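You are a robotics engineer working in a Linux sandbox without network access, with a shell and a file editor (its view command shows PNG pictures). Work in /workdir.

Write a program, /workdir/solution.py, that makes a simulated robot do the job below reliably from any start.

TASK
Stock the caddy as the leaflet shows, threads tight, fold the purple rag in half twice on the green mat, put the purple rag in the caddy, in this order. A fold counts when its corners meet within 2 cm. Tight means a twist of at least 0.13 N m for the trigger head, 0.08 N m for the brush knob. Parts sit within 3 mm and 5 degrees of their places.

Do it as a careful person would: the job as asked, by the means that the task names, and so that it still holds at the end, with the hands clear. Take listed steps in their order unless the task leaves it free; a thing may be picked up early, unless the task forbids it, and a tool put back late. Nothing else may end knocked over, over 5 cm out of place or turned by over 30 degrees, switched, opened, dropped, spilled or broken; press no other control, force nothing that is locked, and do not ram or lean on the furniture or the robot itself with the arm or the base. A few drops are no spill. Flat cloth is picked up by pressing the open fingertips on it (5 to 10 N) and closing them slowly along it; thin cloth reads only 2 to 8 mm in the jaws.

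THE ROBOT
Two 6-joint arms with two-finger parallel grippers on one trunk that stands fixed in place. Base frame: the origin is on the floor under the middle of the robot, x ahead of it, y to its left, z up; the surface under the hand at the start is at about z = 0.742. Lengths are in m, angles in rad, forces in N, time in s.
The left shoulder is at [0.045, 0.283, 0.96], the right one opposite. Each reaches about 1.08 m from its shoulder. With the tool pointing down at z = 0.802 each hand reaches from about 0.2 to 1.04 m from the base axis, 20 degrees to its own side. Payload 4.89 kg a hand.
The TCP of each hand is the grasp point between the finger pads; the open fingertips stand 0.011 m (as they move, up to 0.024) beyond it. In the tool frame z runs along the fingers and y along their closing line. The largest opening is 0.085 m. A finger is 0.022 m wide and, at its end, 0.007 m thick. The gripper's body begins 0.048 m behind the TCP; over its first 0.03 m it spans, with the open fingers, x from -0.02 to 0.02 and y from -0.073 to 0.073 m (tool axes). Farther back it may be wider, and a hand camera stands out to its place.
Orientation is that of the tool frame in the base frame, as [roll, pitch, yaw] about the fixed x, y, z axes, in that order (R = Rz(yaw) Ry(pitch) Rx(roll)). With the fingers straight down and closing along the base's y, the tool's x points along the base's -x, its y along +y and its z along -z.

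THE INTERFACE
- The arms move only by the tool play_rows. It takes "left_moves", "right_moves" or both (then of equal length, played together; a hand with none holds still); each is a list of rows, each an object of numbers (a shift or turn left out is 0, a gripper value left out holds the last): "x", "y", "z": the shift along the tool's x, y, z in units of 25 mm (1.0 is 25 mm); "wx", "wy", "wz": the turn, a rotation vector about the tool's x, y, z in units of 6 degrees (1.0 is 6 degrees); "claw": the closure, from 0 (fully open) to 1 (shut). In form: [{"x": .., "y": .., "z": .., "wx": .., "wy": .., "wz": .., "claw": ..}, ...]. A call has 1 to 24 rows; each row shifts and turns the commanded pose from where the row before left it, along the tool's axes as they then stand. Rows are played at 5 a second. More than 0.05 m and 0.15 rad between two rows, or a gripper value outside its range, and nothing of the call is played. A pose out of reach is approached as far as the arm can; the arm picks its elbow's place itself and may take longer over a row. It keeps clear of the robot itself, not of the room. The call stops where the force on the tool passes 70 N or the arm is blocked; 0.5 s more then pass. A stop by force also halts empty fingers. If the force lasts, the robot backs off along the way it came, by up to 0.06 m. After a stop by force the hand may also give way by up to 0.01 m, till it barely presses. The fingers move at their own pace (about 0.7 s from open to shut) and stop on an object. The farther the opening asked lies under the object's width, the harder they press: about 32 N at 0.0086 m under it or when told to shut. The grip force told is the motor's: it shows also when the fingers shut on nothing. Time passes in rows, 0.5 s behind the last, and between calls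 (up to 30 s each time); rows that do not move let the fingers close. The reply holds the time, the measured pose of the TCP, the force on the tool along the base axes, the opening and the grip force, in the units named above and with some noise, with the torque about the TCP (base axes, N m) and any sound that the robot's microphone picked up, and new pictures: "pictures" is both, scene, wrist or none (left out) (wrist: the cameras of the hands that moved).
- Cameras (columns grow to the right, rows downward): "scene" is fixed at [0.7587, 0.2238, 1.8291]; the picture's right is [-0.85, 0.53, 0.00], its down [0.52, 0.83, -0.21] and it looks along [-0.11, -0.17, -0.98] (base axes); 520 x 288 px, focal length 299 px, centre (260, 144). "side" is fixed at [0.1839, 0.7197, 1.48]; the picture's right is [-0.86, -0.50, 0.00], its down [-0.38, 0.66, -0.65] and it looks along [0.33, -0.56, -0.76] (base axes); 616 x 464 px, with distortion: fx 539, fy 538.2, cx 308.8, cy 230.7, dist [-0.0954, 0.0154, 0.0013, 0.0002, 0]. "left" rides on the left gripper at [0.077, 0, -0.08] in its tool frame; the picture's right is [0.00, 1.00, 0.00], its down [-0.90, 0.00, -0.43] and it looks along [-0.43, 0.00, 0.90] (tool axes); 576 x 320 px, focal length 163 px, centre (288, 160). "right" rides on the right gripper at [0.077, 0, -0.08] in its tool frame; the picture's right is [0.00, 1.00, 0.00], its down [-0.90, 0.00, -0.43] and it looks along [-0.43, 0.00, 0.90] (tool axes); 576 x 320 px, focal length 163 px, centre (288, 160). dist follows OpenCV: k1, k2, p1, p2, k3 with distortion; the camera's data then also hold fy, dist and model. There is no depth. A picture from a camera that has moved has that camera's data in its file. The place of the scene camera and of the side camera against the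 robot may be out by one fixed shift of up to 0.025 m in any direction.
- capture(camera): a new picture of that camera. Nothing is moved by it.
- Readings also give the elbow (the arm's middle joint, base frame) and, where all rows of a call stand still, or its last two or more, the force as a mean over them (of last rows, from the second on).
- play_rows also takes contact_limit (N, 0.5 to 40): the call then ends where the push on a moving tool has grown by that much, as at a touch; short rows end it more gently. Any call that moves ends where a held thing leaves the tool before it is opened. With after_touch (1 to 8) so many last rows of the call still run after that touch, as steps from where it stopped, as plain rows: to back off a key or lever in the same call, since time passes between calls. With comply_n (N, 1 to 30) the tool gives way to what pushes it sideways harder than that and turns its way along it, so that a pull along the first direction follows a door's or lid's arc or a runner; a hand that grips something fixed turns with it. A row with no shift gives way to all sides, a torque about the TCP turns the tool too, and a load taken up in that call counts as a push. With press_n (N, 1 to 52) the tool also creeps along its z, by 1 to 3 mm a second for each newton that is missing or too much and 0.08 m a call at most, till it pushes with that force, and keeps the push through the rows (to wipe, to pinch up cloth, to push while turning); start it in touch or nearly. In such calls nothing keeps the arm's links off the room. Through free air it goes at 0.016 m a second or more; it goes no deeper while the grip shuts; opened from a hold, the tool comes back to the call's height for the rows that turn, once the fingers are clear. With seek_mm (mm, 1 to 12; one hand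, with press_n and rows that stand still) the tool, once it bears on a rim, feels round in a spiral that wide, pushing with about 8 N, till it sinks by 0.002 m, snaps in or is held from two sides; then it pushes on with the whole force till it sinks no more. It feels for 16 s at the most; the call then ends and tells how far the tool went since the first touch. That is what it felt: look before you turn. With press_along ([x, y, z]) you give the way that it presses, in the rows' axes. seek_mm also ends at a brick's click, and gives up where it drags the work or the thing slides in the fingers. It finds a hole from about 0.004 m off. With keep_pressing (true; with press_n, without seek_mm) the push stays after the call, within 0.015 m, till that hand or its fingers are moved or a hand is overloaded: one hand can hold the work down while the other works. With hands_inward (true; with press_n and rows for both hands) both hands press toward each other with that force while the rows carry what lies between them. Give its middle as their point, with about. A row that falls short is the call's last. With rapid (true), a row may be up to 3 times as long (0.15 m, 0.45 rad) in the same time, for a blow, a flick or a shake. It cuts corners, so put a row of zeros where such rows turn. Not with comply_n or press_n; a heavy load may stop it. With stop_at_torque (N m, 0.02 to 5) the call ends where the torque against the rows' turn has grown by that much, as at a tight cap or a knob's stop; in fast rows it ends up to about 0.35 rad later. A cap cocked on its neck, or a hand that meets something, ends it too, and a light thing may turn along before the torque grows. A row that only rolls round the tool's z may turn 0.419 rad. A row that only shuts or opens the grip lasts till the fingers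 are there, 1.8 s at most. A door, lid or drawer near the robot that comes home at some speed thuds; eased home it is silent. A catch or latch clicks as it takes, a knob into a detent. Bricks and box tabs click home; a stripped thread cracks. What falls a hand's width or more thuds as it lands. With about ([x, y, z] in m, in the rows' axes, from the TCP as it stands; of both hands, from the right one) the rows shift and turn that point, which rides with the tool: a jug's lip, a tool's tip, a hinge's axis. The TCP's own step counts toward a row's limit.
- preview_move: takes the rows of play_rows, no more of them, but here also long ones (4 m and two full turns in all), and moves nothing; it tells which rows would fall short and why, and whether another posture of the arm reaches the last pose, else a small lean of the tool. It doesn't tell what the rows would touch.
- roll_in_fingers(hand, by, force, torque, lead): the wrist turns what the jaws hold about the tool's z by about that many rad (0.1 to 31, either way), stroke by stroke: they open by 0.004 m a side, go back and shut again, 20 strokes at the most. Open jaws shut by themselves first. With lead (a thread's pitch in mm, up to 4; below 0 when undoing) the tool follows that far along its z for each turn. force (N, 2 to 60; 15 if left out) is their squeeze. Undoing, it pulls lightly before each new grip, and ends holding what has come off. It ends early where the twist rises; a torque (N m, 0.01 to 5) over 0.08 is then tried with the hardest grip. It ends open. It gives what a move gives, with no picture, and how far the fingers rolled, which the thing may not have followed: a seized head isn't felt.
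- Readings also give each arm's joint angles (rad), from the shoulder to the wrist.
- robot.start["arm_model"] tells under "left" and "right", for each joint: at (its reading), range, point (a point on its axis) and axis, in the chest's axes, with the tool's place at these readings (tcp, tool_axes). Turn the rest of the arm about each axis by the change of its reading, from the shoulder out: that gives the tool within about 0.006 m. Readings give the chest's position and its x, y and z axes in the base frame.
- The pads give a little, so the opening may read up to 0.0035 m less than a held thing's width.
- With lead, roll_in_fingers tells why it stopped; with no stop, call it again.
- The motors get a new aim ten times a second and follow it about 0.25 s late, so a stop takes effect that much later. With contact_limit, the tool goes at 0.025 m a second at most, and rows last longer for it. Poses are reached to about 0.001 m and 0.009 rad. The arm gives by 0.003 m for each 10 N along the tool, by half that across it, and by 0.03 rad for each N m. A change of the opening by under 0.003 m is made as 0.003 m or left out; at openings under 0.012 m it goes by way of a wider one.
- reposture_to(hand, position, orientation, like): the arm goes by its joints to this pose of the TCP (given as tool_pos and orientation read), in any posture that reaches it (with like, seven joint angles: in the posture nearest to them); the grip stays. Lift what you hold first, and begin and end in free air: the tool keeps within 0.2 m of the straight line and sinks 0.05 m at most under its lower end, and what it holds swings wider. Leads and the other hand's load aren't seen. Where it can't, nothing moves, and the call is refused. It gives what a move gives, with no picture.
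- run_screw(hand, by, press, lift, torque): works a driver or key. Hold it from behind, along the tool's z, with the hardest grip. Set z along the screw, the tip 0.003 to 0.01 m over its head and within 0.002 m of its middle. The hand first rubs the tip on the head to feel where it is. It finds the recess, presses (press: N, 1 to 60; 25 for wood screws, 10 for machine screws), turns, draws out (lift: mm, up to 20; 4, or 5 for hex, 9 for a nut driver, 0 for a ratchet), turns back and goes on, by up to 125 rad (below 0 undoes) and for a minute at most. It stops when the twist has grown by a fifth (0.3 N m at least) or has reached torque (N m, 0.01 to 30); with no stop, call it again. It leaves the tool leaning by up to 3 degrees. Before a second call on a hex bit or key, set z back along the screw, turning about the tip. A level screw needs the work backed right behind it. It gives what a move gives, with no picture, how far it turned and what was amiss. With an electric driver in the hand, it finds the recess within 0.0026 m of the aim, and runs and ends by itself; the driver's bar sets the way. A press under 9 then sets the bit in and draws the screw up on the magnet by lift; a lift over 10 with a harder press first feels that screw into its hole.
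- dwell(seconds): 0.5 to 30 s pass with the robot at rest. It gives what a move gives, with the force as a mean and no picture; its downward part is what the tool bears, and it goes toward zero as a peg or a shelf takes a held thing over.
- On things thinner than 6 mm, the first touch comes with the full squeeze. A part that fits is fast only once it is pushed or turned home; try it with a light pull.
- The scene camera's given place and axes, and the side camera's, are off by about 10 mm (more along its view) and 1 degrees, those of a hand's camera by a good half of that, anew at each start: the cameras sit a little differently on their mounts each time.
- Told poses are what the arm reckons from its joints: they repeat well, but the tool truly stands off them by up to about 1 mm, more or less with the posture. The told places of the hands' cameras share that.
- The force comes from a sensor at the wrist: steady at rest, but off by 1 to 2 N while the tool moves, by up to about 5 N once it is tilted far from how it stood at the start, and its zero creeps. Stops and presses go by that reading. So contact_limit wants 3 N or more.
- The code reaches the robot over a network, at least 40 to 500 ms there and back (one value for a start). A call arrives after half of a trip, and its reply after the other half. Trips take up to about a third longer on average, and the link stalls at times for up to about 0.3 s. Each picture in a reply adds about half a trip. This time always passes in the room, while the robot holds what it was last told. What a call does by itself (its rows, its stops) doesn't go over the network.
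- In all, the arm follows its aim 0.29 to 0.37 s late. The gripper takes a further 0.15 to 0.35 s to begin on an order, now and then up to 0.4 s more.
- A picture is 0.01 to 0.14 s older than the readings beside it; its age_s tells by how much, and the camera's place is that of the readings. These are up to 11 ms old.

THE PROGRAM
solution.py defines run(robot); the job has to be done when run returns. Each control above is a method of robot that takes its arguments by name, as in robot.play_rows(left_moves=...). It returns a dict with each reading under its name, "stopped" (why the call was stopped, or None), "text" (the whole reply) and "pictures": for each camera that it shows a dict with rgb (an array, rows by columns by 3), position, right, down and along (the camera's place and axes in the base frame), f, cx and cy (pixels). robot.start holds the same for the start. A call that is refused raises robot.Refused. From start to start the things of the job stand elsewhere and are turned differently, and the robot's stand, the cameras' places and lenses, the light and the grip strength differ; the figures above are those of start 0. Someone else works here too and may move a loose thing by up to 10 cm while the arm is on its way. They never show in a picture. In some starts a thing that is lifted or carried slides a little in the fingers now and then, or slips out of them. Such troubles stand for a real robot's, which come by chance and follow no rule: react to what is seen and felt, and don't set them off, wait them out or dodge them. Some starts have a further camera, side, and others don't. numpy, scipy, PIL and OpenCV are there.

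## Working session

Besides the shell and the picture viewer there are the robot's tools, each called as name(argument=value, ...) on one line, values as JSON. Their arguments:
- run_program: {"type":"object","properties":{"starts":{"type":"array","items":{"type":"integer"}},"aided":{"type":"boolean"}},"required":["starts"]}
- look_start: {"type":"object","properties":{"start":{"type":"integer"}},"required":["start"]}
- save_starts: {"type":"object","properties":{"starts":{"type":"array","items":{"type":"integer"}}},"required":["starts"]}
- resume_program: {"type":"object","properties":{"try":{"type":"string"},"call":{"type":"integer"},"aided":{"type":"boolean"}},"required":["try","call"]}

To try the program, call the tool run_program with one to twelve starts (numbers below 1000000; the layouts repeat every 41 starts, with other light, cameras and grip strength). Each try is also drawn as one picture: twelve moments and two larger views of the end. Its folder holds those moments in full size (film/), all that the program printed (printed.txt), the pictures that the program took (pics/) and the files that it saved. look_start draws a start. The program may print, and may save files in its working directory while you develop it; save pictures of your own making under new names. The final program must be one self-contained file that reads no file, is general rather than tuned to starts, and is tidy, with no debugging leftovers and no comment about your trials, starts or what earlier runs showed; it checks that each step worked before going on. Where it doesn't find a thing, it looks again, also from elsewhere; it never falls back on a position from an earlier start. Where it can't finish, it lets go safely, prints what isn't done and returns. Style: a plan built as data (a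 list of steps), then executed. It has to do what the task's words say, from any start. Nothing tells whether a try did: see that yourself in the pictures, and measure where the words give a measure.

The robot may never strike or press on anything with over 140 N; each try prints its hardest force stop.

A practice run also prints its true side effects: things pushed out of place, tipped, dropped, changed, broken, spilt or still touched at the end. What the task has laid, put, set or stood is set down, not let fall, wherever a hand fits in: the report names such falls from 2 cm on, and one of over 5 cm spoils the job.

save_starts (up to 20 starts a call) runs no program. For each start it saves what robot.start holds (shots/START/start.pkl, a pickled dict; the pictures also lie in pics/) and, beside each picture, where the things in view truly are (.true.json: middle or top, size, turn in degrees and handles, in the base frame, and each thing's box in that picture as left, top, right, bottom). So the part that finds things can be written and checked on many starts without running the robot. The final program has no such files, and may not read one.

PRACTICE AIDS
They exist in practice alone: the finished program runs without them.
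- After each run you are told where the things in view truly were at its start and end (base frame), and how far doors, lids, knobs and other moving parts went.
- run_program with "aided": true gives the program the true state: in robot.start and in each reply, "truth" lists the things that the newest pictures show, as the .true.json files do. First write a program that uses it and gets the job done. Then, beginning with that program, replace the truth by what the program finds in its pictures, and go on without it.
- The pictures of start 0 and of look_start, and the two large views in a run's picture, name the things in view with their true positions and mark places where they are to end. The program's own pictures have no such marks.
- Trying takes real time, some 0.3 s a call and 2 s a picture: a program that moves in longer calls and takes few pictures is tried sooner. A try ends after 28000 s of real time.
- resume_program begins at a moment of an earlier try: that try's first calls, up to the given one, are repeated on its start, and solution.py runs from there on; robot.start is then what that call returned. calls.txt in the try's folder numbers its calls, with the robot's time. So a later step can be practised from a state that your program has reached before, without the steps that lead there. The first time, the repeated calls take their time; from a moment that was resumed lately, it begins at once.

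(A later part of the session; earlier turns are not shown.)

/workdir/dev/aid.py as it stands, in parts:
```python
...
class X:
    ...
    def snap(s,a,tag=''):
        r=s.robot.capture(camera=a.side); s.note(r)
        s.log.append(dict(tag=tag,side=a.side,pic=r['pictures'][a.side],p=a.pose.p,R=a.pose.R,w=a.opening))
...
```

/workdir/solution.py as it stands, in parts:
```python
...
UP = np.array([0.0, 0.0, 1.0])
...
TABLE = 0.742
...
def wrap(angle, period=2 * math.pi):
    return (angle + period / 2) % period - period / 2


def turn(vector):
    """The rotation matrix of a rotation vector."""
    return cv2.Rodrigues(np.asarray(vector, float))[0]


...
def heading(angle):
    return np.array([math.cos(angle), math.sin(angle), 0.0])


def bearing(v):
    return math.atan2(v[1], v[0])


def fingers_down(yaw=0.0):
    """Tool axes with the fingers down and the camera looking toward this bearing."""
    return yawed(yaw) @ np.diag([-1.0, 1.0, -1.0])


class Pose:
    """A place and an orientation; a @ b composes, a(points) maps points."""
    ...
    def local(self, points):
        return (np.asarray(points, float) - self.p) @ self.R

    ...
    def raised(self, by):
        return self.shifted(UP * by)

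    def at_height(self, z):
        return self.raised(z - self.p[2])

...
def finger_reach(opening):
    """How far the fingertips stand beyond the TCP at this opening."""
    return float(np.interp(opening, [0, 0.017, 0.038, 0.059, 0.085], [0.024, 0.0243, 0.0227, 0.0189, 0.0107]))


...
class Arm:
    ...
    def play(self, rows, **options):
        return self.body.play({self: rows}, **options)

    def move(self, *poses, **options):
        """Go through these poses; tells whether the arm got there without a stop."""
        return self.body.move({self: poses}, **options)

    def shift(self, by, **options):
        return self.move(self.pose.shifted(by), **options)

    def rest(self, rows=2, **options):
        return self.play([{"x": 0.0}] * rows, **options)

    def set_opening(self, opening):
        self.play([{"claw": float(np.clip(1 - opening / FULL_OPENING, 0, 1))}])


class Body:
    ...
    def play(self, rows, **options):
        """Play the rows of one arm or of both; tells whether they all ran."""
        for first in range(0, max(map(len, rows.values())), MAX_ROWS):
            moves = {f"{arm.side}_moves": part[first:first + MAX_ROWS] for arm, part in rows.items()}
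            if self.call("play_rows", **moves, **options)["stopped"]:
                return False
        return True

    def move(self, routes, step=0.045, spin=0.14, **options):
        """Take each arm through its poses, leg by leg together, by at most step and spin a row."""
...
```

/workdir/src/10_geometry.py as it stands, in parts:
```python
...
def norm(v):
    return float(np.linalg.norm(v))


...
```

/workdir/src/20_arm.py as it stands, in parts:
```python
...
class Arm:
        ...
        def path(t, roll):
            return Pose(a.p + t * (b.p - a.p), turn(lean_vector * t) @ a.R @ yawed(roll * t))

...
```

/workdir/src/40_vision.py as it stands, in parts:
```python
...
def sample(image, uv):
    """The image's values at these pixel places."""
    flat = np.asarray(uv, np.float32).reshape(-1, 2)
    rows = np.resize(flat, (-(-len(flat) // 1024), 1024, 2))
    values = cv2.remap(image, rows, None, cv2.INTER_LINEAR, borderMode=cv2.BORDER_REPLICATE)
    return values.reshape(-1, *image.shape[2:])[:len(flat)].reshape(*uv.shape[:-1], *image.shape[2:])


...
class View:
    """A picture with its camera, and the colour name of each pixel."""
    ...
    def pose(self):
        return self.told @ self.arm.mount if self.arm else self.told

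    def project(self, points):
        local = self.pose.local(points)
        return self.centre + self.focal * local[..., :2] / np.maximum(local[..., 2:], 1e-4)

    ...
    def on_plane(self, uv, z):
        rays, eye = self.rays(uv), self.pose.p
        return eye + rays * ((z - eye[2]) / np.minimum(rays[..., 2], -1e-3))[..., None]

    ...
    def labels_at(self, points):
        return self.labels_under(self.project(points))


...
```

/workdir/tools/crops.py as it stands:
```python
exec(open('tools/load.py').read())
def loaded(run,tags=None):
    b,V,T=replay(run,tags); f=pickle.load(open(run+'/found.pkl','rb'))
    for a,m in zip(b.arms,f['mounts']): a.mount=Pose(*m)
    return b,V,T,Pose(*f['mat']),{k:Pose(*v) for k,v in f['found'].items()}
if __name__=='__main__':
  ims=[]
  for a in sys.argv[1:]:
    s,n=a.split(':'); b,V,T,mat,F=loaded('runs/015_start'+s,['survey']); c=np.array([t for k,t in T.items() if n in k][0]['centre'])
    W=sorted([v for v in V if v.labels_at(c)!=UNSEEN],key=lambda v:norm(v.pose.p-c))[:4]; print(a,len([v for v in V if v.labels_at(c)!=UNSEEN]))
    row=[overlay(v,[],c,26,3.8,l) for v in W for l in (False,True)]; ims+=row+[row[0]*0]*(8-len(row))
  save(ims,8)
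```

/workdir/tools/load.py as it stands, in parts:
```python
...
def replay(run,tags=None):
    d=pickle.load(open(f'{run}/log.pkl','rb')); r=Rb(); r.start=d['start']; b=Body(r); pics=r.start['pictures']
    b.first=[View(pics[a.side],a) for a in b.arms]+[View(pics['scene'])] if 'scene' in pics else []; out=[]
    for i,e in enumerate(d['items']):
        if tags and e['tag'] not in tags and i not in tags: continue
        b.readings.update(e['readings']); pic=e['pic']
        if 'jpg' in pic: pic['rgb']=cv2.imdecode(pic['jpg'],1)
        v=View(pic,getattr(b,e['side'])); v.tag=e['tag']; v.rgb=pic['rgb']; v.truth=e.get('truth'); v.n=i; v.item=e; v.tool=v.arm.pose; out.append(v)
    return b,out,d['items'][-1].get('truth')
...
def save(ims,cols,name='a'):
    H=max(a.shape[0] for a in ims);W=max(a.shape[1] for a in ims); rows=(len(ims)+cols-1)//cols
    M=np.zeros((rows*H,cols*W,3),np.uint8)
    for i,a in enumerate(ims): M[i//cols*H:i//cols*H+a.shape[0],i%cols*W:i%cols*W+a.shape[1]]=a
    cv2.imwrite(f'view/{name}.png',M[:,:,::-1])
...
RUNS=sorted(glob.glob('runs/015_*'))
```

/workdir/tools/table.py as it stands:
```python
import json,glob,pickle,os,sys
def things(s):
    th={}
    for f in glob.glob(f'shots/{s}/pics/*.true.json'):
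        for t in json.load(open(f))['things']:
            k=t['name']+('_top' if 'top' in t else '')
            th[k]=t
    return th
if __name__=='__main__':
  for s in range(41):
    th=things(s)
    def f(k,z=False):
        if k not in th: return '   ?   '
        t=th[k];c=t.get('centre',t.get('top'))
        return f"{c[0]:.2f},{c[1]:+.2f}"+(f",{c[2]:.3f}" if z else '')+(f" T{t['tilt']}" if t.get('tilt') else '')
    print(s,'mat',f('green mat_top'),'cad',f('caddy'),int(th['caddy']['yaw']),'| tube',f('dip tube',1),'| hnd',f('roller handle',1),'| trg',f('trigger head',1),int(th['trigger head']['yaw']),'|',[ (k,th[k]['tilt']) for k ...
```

View /workdir/start0/pics/000_side.png

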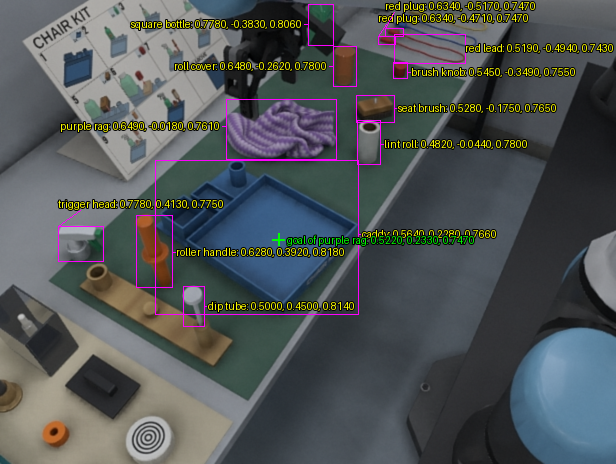

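```bash
cd /workdir; cat dev/aid.py; cat dev/e5.py; ls runs; python3 tools/table.py; python3 -c "
import sys; sys.path.insert(0,'tools')
from table import things
import json
t=things(0)
for k in t:
    if 'rag' in k or 'trigger' in k: print(json.dumps(t[k]))
print(list(t))"
```

```text
import pickle,time
np.set_printoptions(precision=4,suppress=True,linewidth=200)
class X:
    def __init__(s,robot):
        s.robot=robot; print('arm_model' in robot.start); robot.start.setdefault('arm_model',ARM_MODEL); s.b=Body(robot); s.T={}; s.note(robot.start); s.t0=time.time(); s.log=[]
    def note(s,r):
        for t in r.get('truth',[]): s.T[t['name']+('_top' if 'top' in t else '')]=t
    def snap(s,a,tag=''):
        r=s.robot.capture(camera=a.side); s.note(r)
        s.log.append(dict(tag=tag,side=a.side,pic=r['pictures'][a.side],p=a.pose.p,R=a.pose.R,w=a.opening))
    def save(s): pickle.dump(dict(log=s.log,truth=list(s.T.values())),open('log.pkl','wb'))
    def pose(s,n):
        t=s.T[n]; return Pose([*t['centre'][:2],t['foot_top_z'][0]],yawed(math.radians(t['yaw'])))
    def pr(s,a,tag):
        r=s.b.readings; ex=[l for l in r['text'].split('\n') if not l.startswith(('left','right','chest','clock','stopped'))]
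        print(tag,a.pose.p,'yaw%.0f'%np.degrees(wrap(a.pose.yaw-np.pi)),'F',a.force,'Mz',a.reading('moment')[2],'w',a.opening,a.reading('grip_force'),(r['stopped'] or '')[:14],'t',r['clock'],*ex)
    def show(s,n):
        t=s.T[n]; c=s.pose('caddy'); print('   ',n,c.local(t['centre'])*1000,t['foot_top_z'],'yaw',t['yaw']-s.T['caddy']['yaw'],'tilt',t['tilt'],'| caddy',s.T['caddy']['centre'],s.T['caddy']['yaw'])
    def over(s,a,P,z=1.0): a.move(a.pose.at_height(max(z,a.pose.p[2])),P.at_height(z))
    def down(s,a,dist,lim=6):
        n=math.ceil(dist/0.004); return a.play([{'z':dist/n/0.025}]*n,contact_limit=lim)
    def pick(s,a,n,tipz,w,yaw,off=(0,0,0),sq=None):
        for k in range(2):
            P=s.pose(n); G=Pose(P(off)+UP*(tipz+finger_reach(w)),fingers_down(yaw(P) if callable(yaw) else yaw))
            a.set_opening(min(0.085,w+0.022)); s.over(a,G); a.move(G.raised(0.05)); s.snap(a,'pre '+n)
            if norm(s.pose(n).p-P.p)<0.002: break
            print('MOVED',n,P.p,s.T[n])
        a.move(G)
        a.set_opening(0 if sq is None else w-sq); s.pr(a,'grip '+n)
        a.move(G.at_height(1.0)); s.snap(a,'held '+n); s.pr(a,' lifted')
        return tipz+finger_reach(w)
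def run(robot):
    x=X(robot); b=x.b; L,R=b.arms
    try:
        L.move(Pose([0.4,0.55,1.05],fingers_down()))
        C=x.pose('caddy'); cy=C.yaw
        def near(y,want,per): return want+wrap(y-want,per)
        def put(a,n,h,xy,z0,z1,yaw,lim=6):
            G=Pose(x.pose('caddy')([*xy,z0])+UP*h,fingers_down(yaw))
            x.over(a,G,max(1.0,G.p[2]+0.04)); a.move(G.raised(0.012)); x.snap(a,'over '+n); x.pr(a,' over'); x.show(n)
            x.down(a,0.012+z0-z1+0.008,lim); x.pr(a,' down; base z %.4f'%(a.pose.p[2]-h-0.742))
        def leave(a,n,w):
            a.set_opening(w+0.016); a.shift(UP*0.08); x.snap(a,'left '+n); x.show(n)
        n='square bottle'; h=x.pick(R,n,0.068,0.05,near(x.pose(n).yaw,0,np.pi/2))
        put(R,n,h,(-0.066,0.1012),0.0425,0.005,near(cy,0.5,np.pi/2)); leave(R,n,0.05)
        R.move(R.pose.at_height(1.05),Pose([0.45,-0.4,1.05],fingers_down()))
        n='dip tube'; h=x.pick(L,n,0.1215,0.025,0)
        put(L,n,h,(-0.066,0.1012),0.133,0.013,0); leave(L,n,0.025)
        n='trigger head'; P=x.pose(n); h=x.pick(L,n,0.047,0.017,near(P.yaw,0,np.pi),off=(0.0195,0,0))
        put(L,n,h,(-0.066,0.1012),0.141,0.115,2.2)
        for i in range(10):
            ok=L.play([{'wz':1.25}]*4,press_n=5,stop_at_torque=0.17); x.pr(L,' turn; base z %.4f'%(L.pose.p[2]-h-0.742))
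            if not ok: break
        x.snap(L,'turned'); x.show(n)
    finally: x.save()
004_start1
005_start0
006_start0
007_start1
007_start12
007_start22
007_start5
008_start13
009_start13
010_start54
010_start95
011_start95
012_start95
013_start95
014_start95
015_start43
015_start44
015_start49
015_start52
015_start57
015_start59
015_start61
015_start63
015_start66
015_start67
015_start71
015_start77
0 mat 0.60,+0.04 cad 0.56,+0.23 -97 | tube 0.50,+0.45,0.814 | hnd 0.63,+0.39,0.818 | trg 0.78,+0.41,0.775 27 | [] 0.37
1 mat 0.65,-0.01 cad 0.68,+0.21 111 | tube 0.55,+0.40,0.814 | hnd 0.84,+0.43,0.818 | trg 0.69,+0.47,0.756 T83 161 | [] 0.37
2 mat 0.60,-0.01 cad 0.60,+0.21 -94 | tube 0.50,+0.40,0.814 | hnd 0.66,+0.39,0.826 | trg 0.81,+0.40,0.756 T102 77 | [] 0.4
3 mat 0.60,-0.01 cad 0.57,+0.21 -4 | tube 0.50,+0.40,0.814 | hnd 0.79,+0.40,0.818 | trg 0.73,+0.20,0.775 -10 | [('lint roll', 5)] 0.37
4 mat 0.65,-0.06 cad 0.61,+0.15 -8 | tube 0.55,+0.35,0.814 | hnd 0.79,+0.20,0.818 | trg 0.62,+0.41,0.755 T98 21 | [] 0.37
5 mat 0.75,-0.11 cad 0.69,+0.04 -90 | tube 0.65,+0.30,0.814 | hnd 0.85,+0.20,0.818 | trg 0.74,+0.30,0.783 0 | [] 0.37
6 mat 0.70,-0.01 cad 0.69,+0.23 -90 | tube 0.60,+0.40,0.814 | hnd 0.73,+0.38,0.826 | trg 0.51,+0.40,0.775 66 | [] 0.41
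7 mat 0.60,-0.01 cad 0.58,+0.23 -90 | tube 0.50,+0.40,0.814 | hnd 0.64,+0.07,0.818 | trg 0.83,+0.36,0.755 T100 -89 | [] 0.38
8 mat 0.60,-0.06 cad 0.58,+0.18 -90 | tube 0.50,+0.35,0.814 | hnd 0.79,+0.28,0.818 | trg 0.56,+0.41,0.778 T88 99 | [] 0.43
9 mat 0.75,-0.01 cad 0.73,+0.23 -90 | tube 0.65,+0.40,0.814 | hnd 0.71,+0.38,0.826 | trg 0.92,+0.35,0.775 -93 | [] 0.37
10 mat 0.60,+0.09 cad 0.58,+0.34 -90 | tube 0.50,+0.50,0.814 | hnd 0.76,+0.50,0.818 | trg 0.61,+0.56,0.756 T87 25 | [] 0.4
11 mat 0.70,-0.06 cad 0.68,+0.19 89 | tube 0.60,+0.35,0.814 | hnd 0.88,+0.23,0.818 | trg 0.96,+0.30,0.755 T100 47 | [] 0.42
12 mat 0.55,-0.01 cad 0.59,+0.23 -75 | tube 0.45,+0.40,0.814 | hnd 0.60,+0.51,0.765 T86 | trg 0.74,+0.43,0.775 118 | [] 0.42
13 mat 0.55,+0.04 cad 0.48,+0.25 -174 | tube 0.45,+0.45,0.814 | hnd 0.64,+0.20,0.818 | trg 0.65,+0.31,0.775 -67 | [] 0.37
14 mat 0.55,-0.01 cad 0.51,+0.21 -102 | tube 0.45,+0.40,0.814 | hnd 0.74,+0.30,0.818 | trg 0.72,+0.42,0.775 84 | [] 0.45
15 mat 0.65,-0.01 cad 0.62,+0.19 -68 | tube 0.55,+0.40,0.814 | hnd 0.84,+0.42,0.818 | trg 0.84,+0.25,0.775 -98 | [] 0.37
16 mat 0.75,-0.06 cad 0.73,+0.18 -90 | tube 0.65,+0.35,0.814 | hnd 0.94,+0.04,0.818 | trg 0.94,+0.28,0.775 122 | [] 0.41
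17 mat 0.65,-0.01 cad 0.68,+0.14 -88 | tube 0.55,+0.40,0.814 | hnd 0.80,+0.31,0.818 | trg 0.55,+0.31,0.775 -41 | [] 0.37
18 mat 0.55,+0.04 cad 0.52,+0.26 114 | tube 0.45,+0.45,0.814 | hnd 0.81,+0.21,0.795 T51 | trg 0.52,+0.47,0.783 -178 | [] 0.37
19 mat 0.75,-0.01 cad 0.72,+0.21 176 | tube 0.65,+0.40,0.814 | hnd 0.87,+0.26,0.818 | trg 0.89,+0.07,0.775 5 | [] 0.37
20 mat 0.65,+0.04 cad 0.69,+0.22 -87 | tube 0.55,+0.45,0.814 | hnd 0.72,+0.52,0.812 T31 | trg 0.62,+0.52,0.756 T98 -173 | [] 0.37
21 mat 0.70,-0.06 cad 0.77,+0.18 -97 | tube 0.60,+0.35,0.814 | hnd 0.78,+0.42,0.811 T28 | trg 0.63,+0.42,0.757 T100 65 | [] 0.37
22 mat 0.65,+0.09 cad 0.68,+0.30 -114 | tube 0.55,+0.50,0.814 | hnd 0.95,+0.57,0.760 T96 | trg 0.73,+0.56,0.755 T98 177 | [] 0.41
23 mat 0.70,-0.06 cad 0.68,+0.16 -105 | tube 0.60,+0.35,0.814 | hnd 0.89,+0.20,0.818 | trg 0.77,+0.36,0.783 -77 | [('seat brush', 3)] 0.37
24 mat 0.65,-0.01 cad 0.64,+0.23 -90 | tube 0.55,+0.40,0.814 | hnd 0.61,+0.02,0.818 | trg 0.48,+0.41,0.775 -84 | [] 0.42
25 mat 0.70,-0.01 cad 0.72,+0.21 -167 | tube 0.60,+0.40,0.814 | hnd 0.95,+0.13,0.796 T50 | trg 0.67,+0.46,0.755 T88 114 | [] 0.42
26 mat 0.65,-0.11 cad 0.64,+0.14 -90 | tube 0.55,+0.30,0.814 | hnd 0.48,+0.30,0.818 | trg 0.61,-0.06,0.775 145 | [] 0.37
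27 mat 0.65,-0.01 cad 0.58,+0.19 175 | tube 0.55,+0.40,0.814 | hnd 0.81,+0.23,0.818 | trg 0.88,+0.32,0.756 T101 -18 | [] 0.37
28 mat 0.70,+0.09 cad 0.69,+0.34 -90 | tube 0.60,+0.50,0.814 | hnd 0.89,+0.39,0.818 | trg 0.86,+0.53,0.775 -41 | [] 0.41
29 mat 0.65,-0.01 cad 0.64,+0.23 -90 | tube 0.55,+0.40,0.814 | hnd 0.83,+0.34,0.818 | trg 0.73,+0.39,0.783 -92 | [] 0.44
30 mat 0.60,+0.09 cad 0.62,+0.31 -174 | tube 0.50,+0.50,0.814 | hnd 0.67,+0.52,0.826 | trg 0.82,+0.54,0.769 T28 -170 | [] 0.46
31 mat 0.65,-0.06 cad 0.64,+0.18 -90 | tube 0.55,+0.35,0.814 | hnd 0.83,+0.15,0.818 | trg 0.85,+0.25,0.775 T5 38 | [] 0.42
32 mat 0.70,+0.04 cad 0.73,+0.27 -69 | tube 0.60,+0.45,0.814 | hnd 0.55,+0.46,0.818 | trg 0.77,+0.49,0.773 T12 58 | [] 0.37
33 mat 0.70,-0.11 cad 0.73,+0.10 -108 | tube 0.60,+0.30,0.814 | hnd 0.88,+0.32,0.818 | trg 0.72,+0.30,0.784 T1 -4 | [] 0.43
34 mat 0.60,-0.01 cad 0.70,+0.20 11 | tube 0.50,+0.40,0.814 | hnd 0.58,+0.41,0.826 | trg 0.78,+0.42,0.775 -134 | [] 0.37
35 mat 0.60,+0.04 cad 0.58,+0.26 79 | tube 0.50,+0.45,0.814 | hnd 0.80,+0.20,0.818 | trg 0.81,+0.45,0.756 T103 -98 | [] 0.37
36 mat 0.65,-0.01 cad 0.69,+0.20 107 | tube 0.55,+0.40,0.814 | hnd 0.76,+0.44,0.818 | trg 0.65,+0.49,0.761 T84 -10 | [] 0.4
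37 mat 0.60,-0.06 cad 0.56,+0.14 1 | tube 0.50,+0.35,0.814 | hnd 0.72,+0.10,0.818 | trg 0.64,+0.42,0.762 T93 -6 | [] 0.37
38 mat 0.60,-0.06 cad 0.59,+0.14 -65 | tube 0.50,+0.35,0.814 | hnd 0.77,+0.38,0.818 | trg 0.57,+0.43,0.761 T84 -13 | [] 0.41
39 mat 0.60,-0.01 cad 0.58,+0.23 -90 | tube 0.50,+0.40,0.814 | hnd 0.63,+0.09,0.818 | trg 0.62,+0.43,0.775 101 | [] 0.42
40 mat 0.60,+0.09 cad 0.58,+0.34 -90 | tube 0.50,+0.50,0.814 | hnd 0.69,+0.57,0.811 T29 | trg 0.80,+0.39,0.775 T5 -60 | [] 0.37
{"name": "trigger head", "centre": [0.778, 0.413, 0.775], "size": [0.073, 0.034, 0.066], "yaw": 27.0, "tilt": 0, "foot_top_z": [0.742, 0.808], "box": [346, 205, 363, 232]}
{"name": "purple rag", "centre": [0.649, -0.018, 0.761], "corners": [[0.556, -0.037, 0.745], [0.615, -0.125, 0.744], [0.78, 0.008, 0.763], [0.699, 0.074, 0.746]], "top_z": 0.796, "own_corners": [[0.621, -0.012, 0.744], [0.586, -0.099, 0.78], [0.615, -0.125, 0.744], [0.764, 0.009, 0.744]], "lies_open": 0.37, "box": [149, 137, 235, 208]}
['square bottle', 'dip tube', 'seat brush', 'roller handle', 'lint roll', 'roll cover', 'trigger head', 'brush knob', 'purple rag', 'green mat_top', 'caddy_top', 'caddy', 'torch', 'red plug', 'red lead']
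```

```bash
cd /workdir; export OMP_NUM_THREADS=1 OPENBLAS_NUM_THREADS=1; cat > tools/t11.py <<'E'
exec(open('tools/crops.py').read().split("if __name__")[0])
ims=[]
for run in RUNS:
    b,V,T,mat,F=loaded(run,['survey']); t=T['purple rag']; c=np.array(t['centre'])
    v=min([v for v in V if v.labels_at(c)!=UNSEEN],key=lambda v:norm((v.pose.p-c)[:2]))
    g=np.stack(np.meshgrid(c[1]-np.linspace(-.17,.17,340),c[0]-np.linspace(-.17,.17,340),[0.76]),-1)[:,:,0][...,[1,0,2]]
    im=np.ascontiguousarray(sample(v.rgb,v.project(g)))
    for i,p in enumerate(t['own_corners']):
        q=v.on_plane(v.project(np.array(p)),0.76); u=(int(170-(q[1]-c[1])*1000),int(170-(q[0]-c[0])*1000))
        cv2.circle(im,u,4,(255,255,0),1); cv2.putText(im,'%d:%d'%(i,(p[2]-.742)*1000),u,0,.4,(255,255,0))
    cv2.putText(im,run[-2:],(3,12),0,.5,(255,255,255)); ims.append(im)
save(ims,4)
E
python3 tools/t11.py
```

```text
(no output)
```

View /workdir/view/a.png

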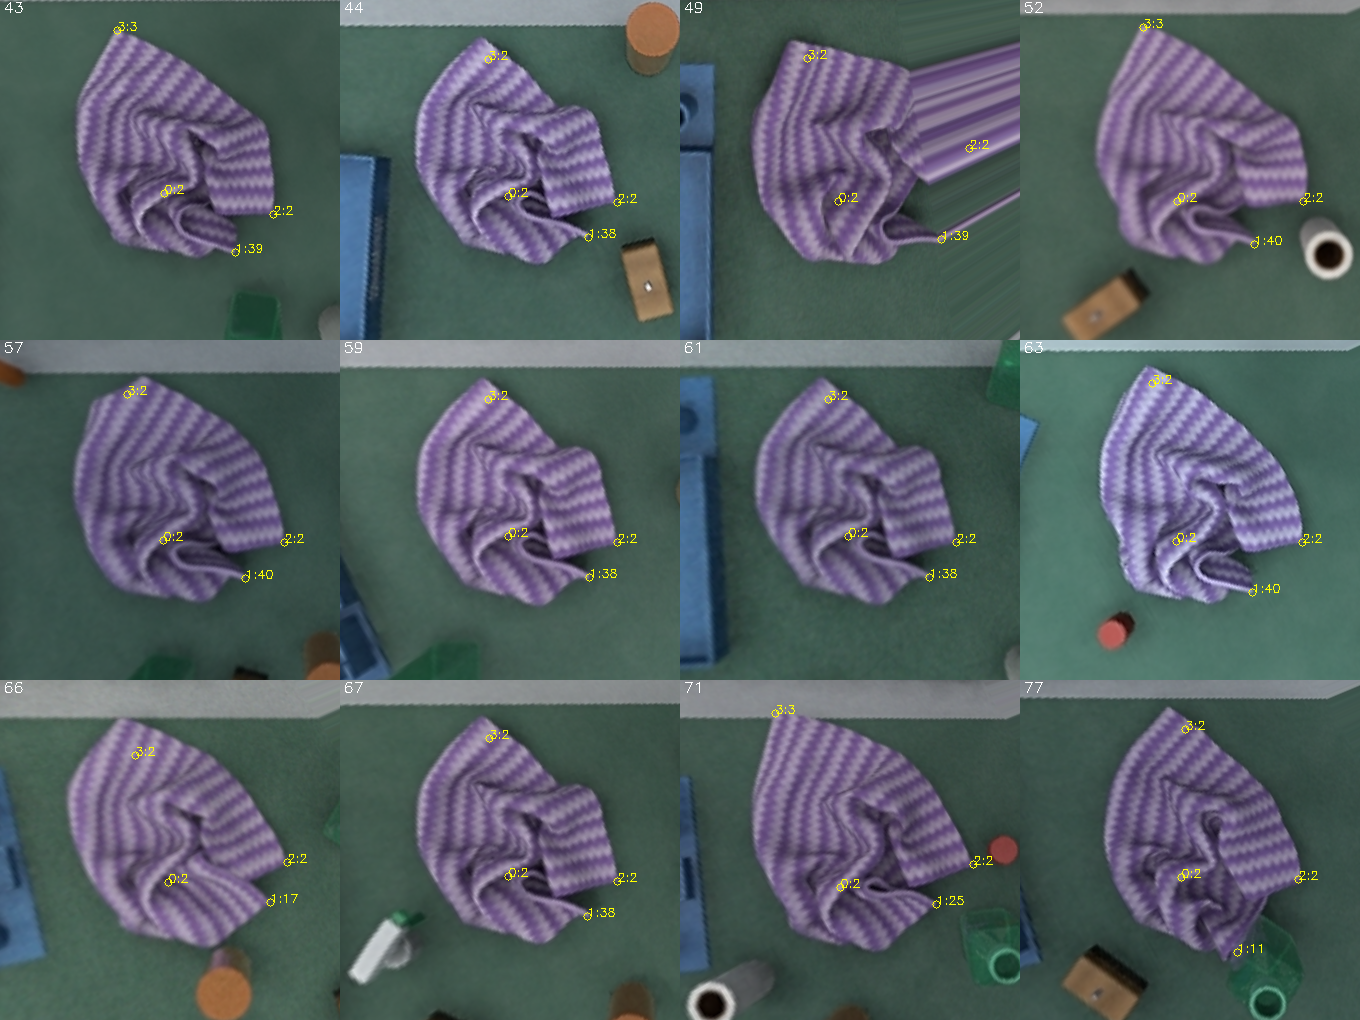

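```bash
cd /workdir; cat > dev/cl.py <<'E'
import os,re
def clear(x):
    b=x.b; L,R=b.arms; M=np.array(x.T['green mat_top']['top'])
    L.move(Pose([0.4,0.6,1.05],fingers_down()))
    R.move(Pose([M[0]-0.05,M[1]-0.25,1.05],fingers_down())); x.snap(R)
    C=x.pose('caddy')
    for n,tip,w,xy in (('square bottle',0.068,0.05,(-0.05,-0.09)),('roll cover',0.05,0.046,(0.05,-0.09)),('lint roll',0.05,0.039,(0.05,0.02)),('seat brush',0.012,0.035,(-0.05,0.01)),('brush knob',0.01,0.028,(0,-0.04))):
        P=x.pose(n); yaw=wrap(P.yaw+(np.pi/2 if 'brush' in n else 0),np.pi if 'brush' in n else np.pi/2)
        G=Pose(P.p+UP*(tip+finger_reach(w)),fingers_down(yaw))
        R.set_opening(w+0.022); R.move(R.pose.at_height(0.95),G.at_height(0.95),G); R.set_opening(0)
        D=Pose([M[0]-0.17+0.07*['square bottle','roll cover','lint roll','seat brush','brush knob'].index(n),M[1]-0.60,G.p[2]+0.004],fingers_down(np.pi/2*0))
        D=Pose(C([*xy,0])*[1,1,0]+UP*(G.p[2]+0.007),fingers_down(0))
        if 'knob' in n or 'brush' in n: D=D.raised(0.09)
        R.move(G.at_height(1.0),D.at_height(1.0),D); R.set_opening(w+0.02); R.move(D.at_height(1.0))
    R.move(Pose([M[0],M[1]-0.15,1.05],fingers_down())); x.snap(R,'cleared')
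def corners(x): return np.array(x.T['purple rag']['own_corners'])
def rag(x,a,tag,cam=None):
    x.snap(cam or a,tag); c=corners(x); t=x.T['purple rag']
    x.log[-1]['corners']=c
    print(tag,'t%.0f'%x.b.readings['clock'],'w%.1f'%(a.opening*1000),'open',t.get('lies_open'),'top',t['top_z'],' '.join('(%d,%d,%d)'%tuple(p) for p in ((c-[0,0,TABLE])*1000).round()),'| tool',' '.join('(%d,%d,%d)'%tuple(p) for p in (a.pose.local(c)*1000).round() if norm(p)<90),{k:v for k,v in t.items() if k not in('name','centre','corners','top_z','own_corners','lies_open','box')})
def pinch(x,a,p,yaw,op=0.04,force=7,R=None):
    G=Pose([p[0],p[1],TABLE+finger_reach(op)+0.012],fingers_down(yaw) if R is None else R)
    a.set_opening(op); a.move(G.raised(0.05),G)
    a.play([{'z':0.004/0.025}]*5,contact_limit=4)
    c0=1-op/0.085
    a.play([{'claw':c0}]*2+[{'claw':c0+(1-c0)*(i+1)/8} for i in range(8)]+[{'claw':1.0}]*2,press_n=force)
    print('   pinch z',a.pose.p[2]-TABLE,'w',a.opening,a.force)
E
cat > dev/c1.py <<'E'
def run(robot):
    x=X(robot); b=x.b; L,R=b.arms; print(os.getcwd())
    try:
        clear(x); M=np.array(x.T['green mat_top']['top'])
        rag(x,R,'start'); c=corners(x); inward=heading(math.radians(45))
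        V=int(round(M[0]*20))%3; print('variant',V)
        if V==0: pinch(x,R,c[2]+inward*0.015,bearing(inward)-np.pi/2,0.04)
        if V==1: pinch(x,R,c[2]+inward*0.025,bearing(inward),0.03)
        if V==2: pinch(x,R,c[2]+np.array([0.018,0.012,0]),0,0.04)
        R.shift(UP*0.05,step=0.02); rag(x,R,'lift')
        H=Pose([M[0]-0.05,M[1]-0.1,TABLE+0.44],R.pose.R); R.move(R.pose.raised(0.1),H,step=0.03); R.rest(4)
        look=Pose([0,0,0],turn([-1.0,0,0])@fingers_down(np.pi/2)); look=Pose(H.p+[0,0.28,-0.15],look.R)
        L.move(look); rag(x,R,'hang',L)
        L.move(Pose([0.4,0.6,1.05],fingers_down()))
        low=corners(x)[:,2].min()-TABLE
        A=Pose([M[0],M[1]+0.0,H.p[2]-low+0.01],H.R); R.move(A.raised(0.02),A,step=0.03)
        R.move(Pose([M[0],M[1]-0.40,TABLE+0.03],H.R),step=0.02)
        R.set_opening(0.04); R.move(R.pose.raised(0.08),Pose([M[0],M[1]-0.2,1.05],fingers_down())); rag(x,R,'laid')
    finally: x.save()
E
cat src/[0-4]* dev/armmodel.py dev/aid.py dev/cl.py dev/c1.py > solution.py; head -c 300 dev/armmodel.py
```

```text
ARM_MODEL={'left': {'at': [0.11188, -0.03473, 0.0, 1.83626, 1.80083, 1.57115, 0.1117], 'range': [[-2.96706, 2.96706], [-1.65806, 1.95477], [0.0, 0.0], [0.03491, 2.86234], [-1.15192, 4.76475], [-2.96706, 2.96706], [-3.05433, 3.05433]], 'point': [[0.06, 0.42, 0.0], [0.0446, 0.2829, 0.0], [0.0446, 0.28
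```

run_program(starts=[2,4,6], aided=true)

```text
start 2: the program ran to its end; ended at 127 s after 53 calls; force stops 0; side effects: none; picture: runs/016_start2/film.png
truly, at the start (base frame, m): square bottle middle [0.469, -0.183, 0.806], turned -9.0 degrees; dip tube middle [0.5, 0.4, 0.814], turned -90.0 degrees; seat brush middle [0.641, -0.319, 0.765], turned 127.0 degrees; roller handle middle [0.663, 0.387, 0.826], turned -172.0 degrees; lint roll middle [0.461, -0.27, 0.78], turned 148.0 degrees; roll cover middle [0.741, -0.345, 0.78], turned 137.0 degrees; trigger head middle [0.812, 0.4, 0.756], turned 77.0 degrees; brush knob middle [0.563, -0.349, 0.755], turned 66.0 degrees; purple rag middle [0.624, -0.099, 0.758], its own corners [[0.598, -0.089, 0.744], [0.547, -0.166, 0.781], [0.577, -0.203, 0.744], [0.768, -0.041, 0.745]], 40% lying open; green mat top [0.6, -0.01, 0.742], turned 90.0 degrees; caddy top [0.555, 0.218, 0.747], turned 86.0 degrees; caddy middle [0.597, 0.215, 0.766], turned -94.0 degrees; torch middle [0.824, -0.55, 0.883], turned -90.0 degrees; red plug middle [0.634, -0.521, 0.747], turned 90.0 degrees; tank lid middle [0.585, 0.53, 0.756], turned -90.0 degrees; waste tank middle [0.71, 0.53, 0.79], turned -90.0 degrees
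truly, at the end (base frame, m): square bottle middle [0.513, 0.271, 0.811], turned 0.0 degrees; dip tube middle [0.5, 0.4, 0.814], turned -90.0 degrees; seat brush middle [0.619, 0.242, 0.77], turned 91.0 degrees; roller handle middle [0.663, 0.387, 0.826], turned -172.0 degrees; lint roll middle [0.614, 0.163, 0.785], turned 179.0 degrees; roll cover middle [0.505, 0.171, 0.785], turned -180.0 degrees; trigger head middle [0.812, 0.4, 0.756], turned 77.0 degrees; brush knob middle [0.569, 0.243, 0.761], turned -180.0 degrees; purple rag middle [0.618, -0.23, 0.751], its own corners [[0.567, -0.036, 0.745], [0.591, -0.227, 0.744], [0.6, -0.427, 0.75], [0.674, -0.282, 0.744]], 55% lying open; green mat top [0.6, -0.01, 0.742], turned 90.0 degrees; caddy top [0.555, 0.218, 0.747], turned 86.0 degrees; motor cover middle [0.505, 0.735, 0.794], turned -90.0 degrees; vent cap middle [0.475, 0.555, 0.753], turned -90.0 degrees; foam filter middle [0.505, 0.645, 0.751], turned -90.0 degrees; float middle [0.59, 0.615, 0.751], turned -90.0 degrees; tank lid middle [0.585, 0.53, 0.756], turned -90.0 degrees
True
/workdir/runs/016_start2
start t87 w47.5 open 0.4 top 0.796 (598,-89,2) (547,-166,39) (577,-203,2) (768,-41,3) | tool  {}
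variant 0
   pinch z 0.026499999999999968 w 0.0024 [-0.5  1.4  9.3]
lift t99 w2.4 open 0.39 top 0.799 (598,-89,2) (548,-166,39) (587,-194,49) (769,-44,3) | tool (48,-9,35) (0,-1,25) {}
hang t108 w1.9 open 0.14 top 1.164 (589,-63,35) (490,-116,138) (550,-111,414) (501,-197,193) | tool (0,-1,25) {}
laid t126 w40.1 open 0.55 top 0.767 (567,-36,3) (591,-227,2) (600,-427,8) (674,-282,2) | tool  {}

start 4: the program ran to its end; ended at 127 s after 53 calls; force stops 0; side effects: none; picture: runs/016_start4/film.png
truly, at the start (base frame, m): square bottle middle [0.624, -0.318, 0.806], turned -57.0 degrees; dip tube middle [0.55, 0.35, 0.814], turned -90.0 degrees; seat brush middle [0.713, -0.275, 0.765], turned -30.0 degrees; roller handle middle [0.788, 0.198, 0.818], turned 15.0 degrees; lint roll middle [0.533, -0.109, 0.78], turned -138.0 degrees; roll cover middle [0.529, -0.363, 0.78], turned -91.0 degrees; trigger head middle [0.623, 0.411, 0.755], turned 21.0 degrees; brush knob middle [0.476, -0.437, 0.755], turned -13.0 degrees; purple rag middle [0.699, -0.118, 0.761], its own corners [[0.671, -0.111, 0.744], [0.637, -0.198, 0.78], [0.666, -0.225, 0.744], [0.814, -0.091, 0.744]], 37% lying open; green mat top [0.65, -0.06, 0.742], turned 90.0 degrees; caddy top [0.609, 0.106, 0.747], turned 172.0 degrees; torch middle [0.874, -0.6, 0.883], turned -90.0 degrees; caddy middle [0.615, 0.147, 0.766], turned -8.0 degrees; red plug middle [0.684, -0.571, 0.747], turned 90.0 degrees; waste tank middle [0.76, 0.48, 0.79], turned -90.0 degrees; tank lid middle [0.635, 0.481, 0.756], turned -90.0 degrees
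truly, at the end (base frame, m): square bottle middle [0.554, 0.065, 0.811], turned -90.0 degrees; dip tube middle [0.55, 0.35, 0.814], turned -90.0 degrees; seat brush middle [0.568, 0.163, 0.77], turned -90.0 degrees; roller handle middle [0.788, 0.198, 0.818], turned 15.0 degrees; lint roll middle [0.667, 0.16, 0.785], turned -174.0 degrees; roll cover middle [0.651, 0.051, 0.785], turned -89.0 degrees; trigger head middle [0.623, 0.411, 0.755], turned 21.0 degrees; brush knob middle [0.61, 0.106, 0.76], turned -90.0 degrees; purple rag middle [0.663, -0.278, 0.751], its own corners [[0.632, -0.076, 0.744], [0.58, -0.286, 0.744], [0.631, -0.48, 0.753], [0.681, -0.335, 0.747]], 50% lying open; green mat top [0.65, -0.06, 0.742], turned 90.0 degrees; caddy top [0.609, 0.106, 0.747], turned 172.0 degrees; motor cover middle [0.555, 0.685, 0.794], turned -90.0 degrees; vent cap middle [0.525, 0.505, 0.753], turned -90.0 degrees; foam filter middle [0.555, 0.595, 0.751], turned -90.0 degrees; float middle [0.64, 0.565, 0.751], turned -90.0 degrees; tank lid middle [0.635, 0.481, 0.756], turned -90.0 degrees
True
/workdir/runs/016_start4
start t86 w48.0 open 0.37 top 0.796 (671,-111,2) (637,-198,38) (666,-225,2) (814,-91,2) | tool  {}
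variant 1
   pinch z 0.027700000000000058 w 0.0027 [-1.5  0.1  7.2]
lift t99 w2.5 open 0.36 top 0.796 (671,-111,2) (639,-201,36) (664,-227,53) (814,-91,2) | tool (28,35,40) (28,0,22) {}
hang t109 w2.5 open 0.16 top 1.159 (645,-121,34) (535,-234,151) (579,-180,416) (529,-239,179) | tool (28,0,23) {}
laid t127 w40.5 open 0.5 top 0.766 (632,-76,2) (580,-286,2) (631,-480,11) (681,-335,5) | tool  {}

start 6: the program ran to its end; ended at 133 s after 53 calls; force stops 0; side effects: none; picture: runs/016_start6/film.png
truly, at the start (base frame, m): square bottle middle [0.67, -0.42, 0.806], turned -103.0 degrees; dip tube middle [0.6, 0.4, 0.814], turned -90.0 degrees; seat brush middle [0.627, -0.14, 0.765], turned -81.0 degrees; roller handle middle [0.726, 0.38, 0.826], turned -172.0 degrees; lint roll middle [0.652, -0.249, 0.78], turned -98.0 degrees; roll cover middle [0.541, -0.173, 0.78], turned 13.0 degrees; trigger head middle [0.508, 0.398, 0.775], turned 66.0 degrees; brush knob middle [0.63, -0.311, 0.755], turned -101.0 degrees; purple rag middle [0.714, -0.023, 0.758], its own corners [[0.677, -0.017, 0.744], [0.658, -0.111, 0.78], [0.709, -0.138, 0.751], [0.825, 0.013, 0.744]], 41% lying open; green mat top [0.7, -0.01, 0.742], turned 90.0 degrees; caddy top [0.643, 0.235, 0.747], turned 90.0 degrees; caddy middle [0.685, 0.235, 0.766], turned -90.0 degrees; tank lid middle [0.685, 0.53, 0.756], turned -90.0 degrees; waste tank middle [0.81, 0.53, 0.79], turned -90.0 degrees; red lead middle [0.619, -0.544, 0.743]; vent cap middle [0.575, 0.555, 0.753], turned -90.0 degrees
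truly, at the end (base frame, m): square bottle middle [0.628, 0.372, 0.781], turned 106.0 degrees; dip tube middle [0.6, 0.4, 0.814], turned -90.0 degrees; seat brush middle [0.614, -0.095, 0.76], turned 96.0 degrees; roller handle middle [0.726, 0.38, 0.826], turned -172.0 degrees; lint roll middle [0.704, 0.177, 0.785], turned -90.0 degrees; roll cover middle [0.596, 0.186, 0.785], turned 0.0 degrees; trigger head middle [0.508, 0.398, 0.775], turned 66.0 degrees; brush knob middle [0.643, 0.235, 0.76], turned -90.0 degrees; purple rag middle [0.726, -0.229, 0.752], its own corners [[0.701, -0.035, 0.744], [0.64, -0.219, 0.744], [0.681, -0.415, 0.754], [0.723, -0.27, 0.744]], 49% lying open; green mat top [0.7, -0.01, 0.742], turned 90.0 degrees; caddy top [0.643, 0.235, 0.747], turned 90.0 degrees; vent cap middle [0.575, 0.555, 0.753], turned -90.0 degrees; foam filter middle [0.605, 0.645, 0.751], turned -90.0 degrees; float middle [0.69, 0.615, 0.751], turned -90.0 degrees; tank lid middle [0.685, 0.53, 0.756], turned -90.0 degrees; red plug middle [0.734, -0.521, 0.747], turned 90.0 degrees
True
/workdir/runs/016_start6
start t86 w48.0 open 0.41 top 0.795 (677,-17,2) (667,-114,32) (709,-138,9) (825,13,2) | tool  {}
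variant 2
   pinch z 0.029900000000000038 w 0.0052 [-1.3  1.9  8.3]
lift t104 w2.3 open 0.41 top 0.803 (677,-17,2) (674,-118,24) (715,-126,51) (825,13,2) | tool (54,8,52) (13,0,25) {}
hang t114 w2.3 open 0.15 top 1.167 (697,-68,49) (616,-183,143) (638,-110,415) (580,-141,216) | tool (13,0,25) {}
laid t132 w40.4 open 0.49 top 0.77 (701,-35,2) (640,-219,2) (681,-415,12) (723,-270,2) | tool  {}
```

```bash
cd /workdir; cat > tools/cv.py <<'E'
exec(open('tools/load.py').read())
# usage: cv.py cols runs... [tags=a,b]  : rectified top views (or raw for tags starting with 'hang'/'side') of logged cloth pictures
args=sys.argv[1:]; cols=int(args[0]); tags=[a[5:].split(',') for a in args if a.startswith('tags=')]; ims=[]
S=0.85
for run in [r for a in args[1:] if not a.startswith('tags=') for r in sorted(glob.glob('runs/'+a))]:
    d=pickle.load(open(run+'/log.pkl','rb'))
    for e in d['log']:
        if 'corners' not in e or (tags and not any(e['tag'].startswith(t) for t in tags[0])): continue
        v=View(e['pic']); rgb=e['pic']['rgb']; C=e['corners']; c=C.mean(0); N=380
        if e['tag'].startswith(('hang','side','lift')):
            u0=v.project(c); im=cv2.warpAffine(rgb,np.array([[2,0,N/2-2*u0[0]],[0,2,N/2-2*u0[1]]]),(N,N),flags=cv2.INTER_CUBIC); U=(v.project(C)-u0)*2+N/2
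        else:
            h=N/2/S/1000; g=np.stack(np.meshgrid(c[1]-np.linspace(-h,h,N),c[0]-np.linspace(-h,h,N),[0.746]),-1)[:,:,0][...,[1,0,2]]
            im=np.ascontiguousarray(sample(rgb,v.project(g))); q=v.on_plane(v.project(C),0.746); U=N/2-(q-c)[:,1::-1]*1000*S
        for i,(p,u) in enumerate(zip(C,U)):
            u=tuple(int(k) for k in np.clip(u,-999,999)); cv2.circle(im,u,4,(255,255,0),1); cv2.putText(im,'%d:%d'%(i,(p[2]-.742)*1000),u,0,.4,(255,255,0))
        cv2.putText(im,run.split('start')[1]+' '+e['tag'],(3,12),0,.5,(255,255,255)); ims.append(im)
save(ims,cols)
E
python3 tools/cv.py 3 '016*' tags=lift,hang,laid
```

```text
(no output)
```

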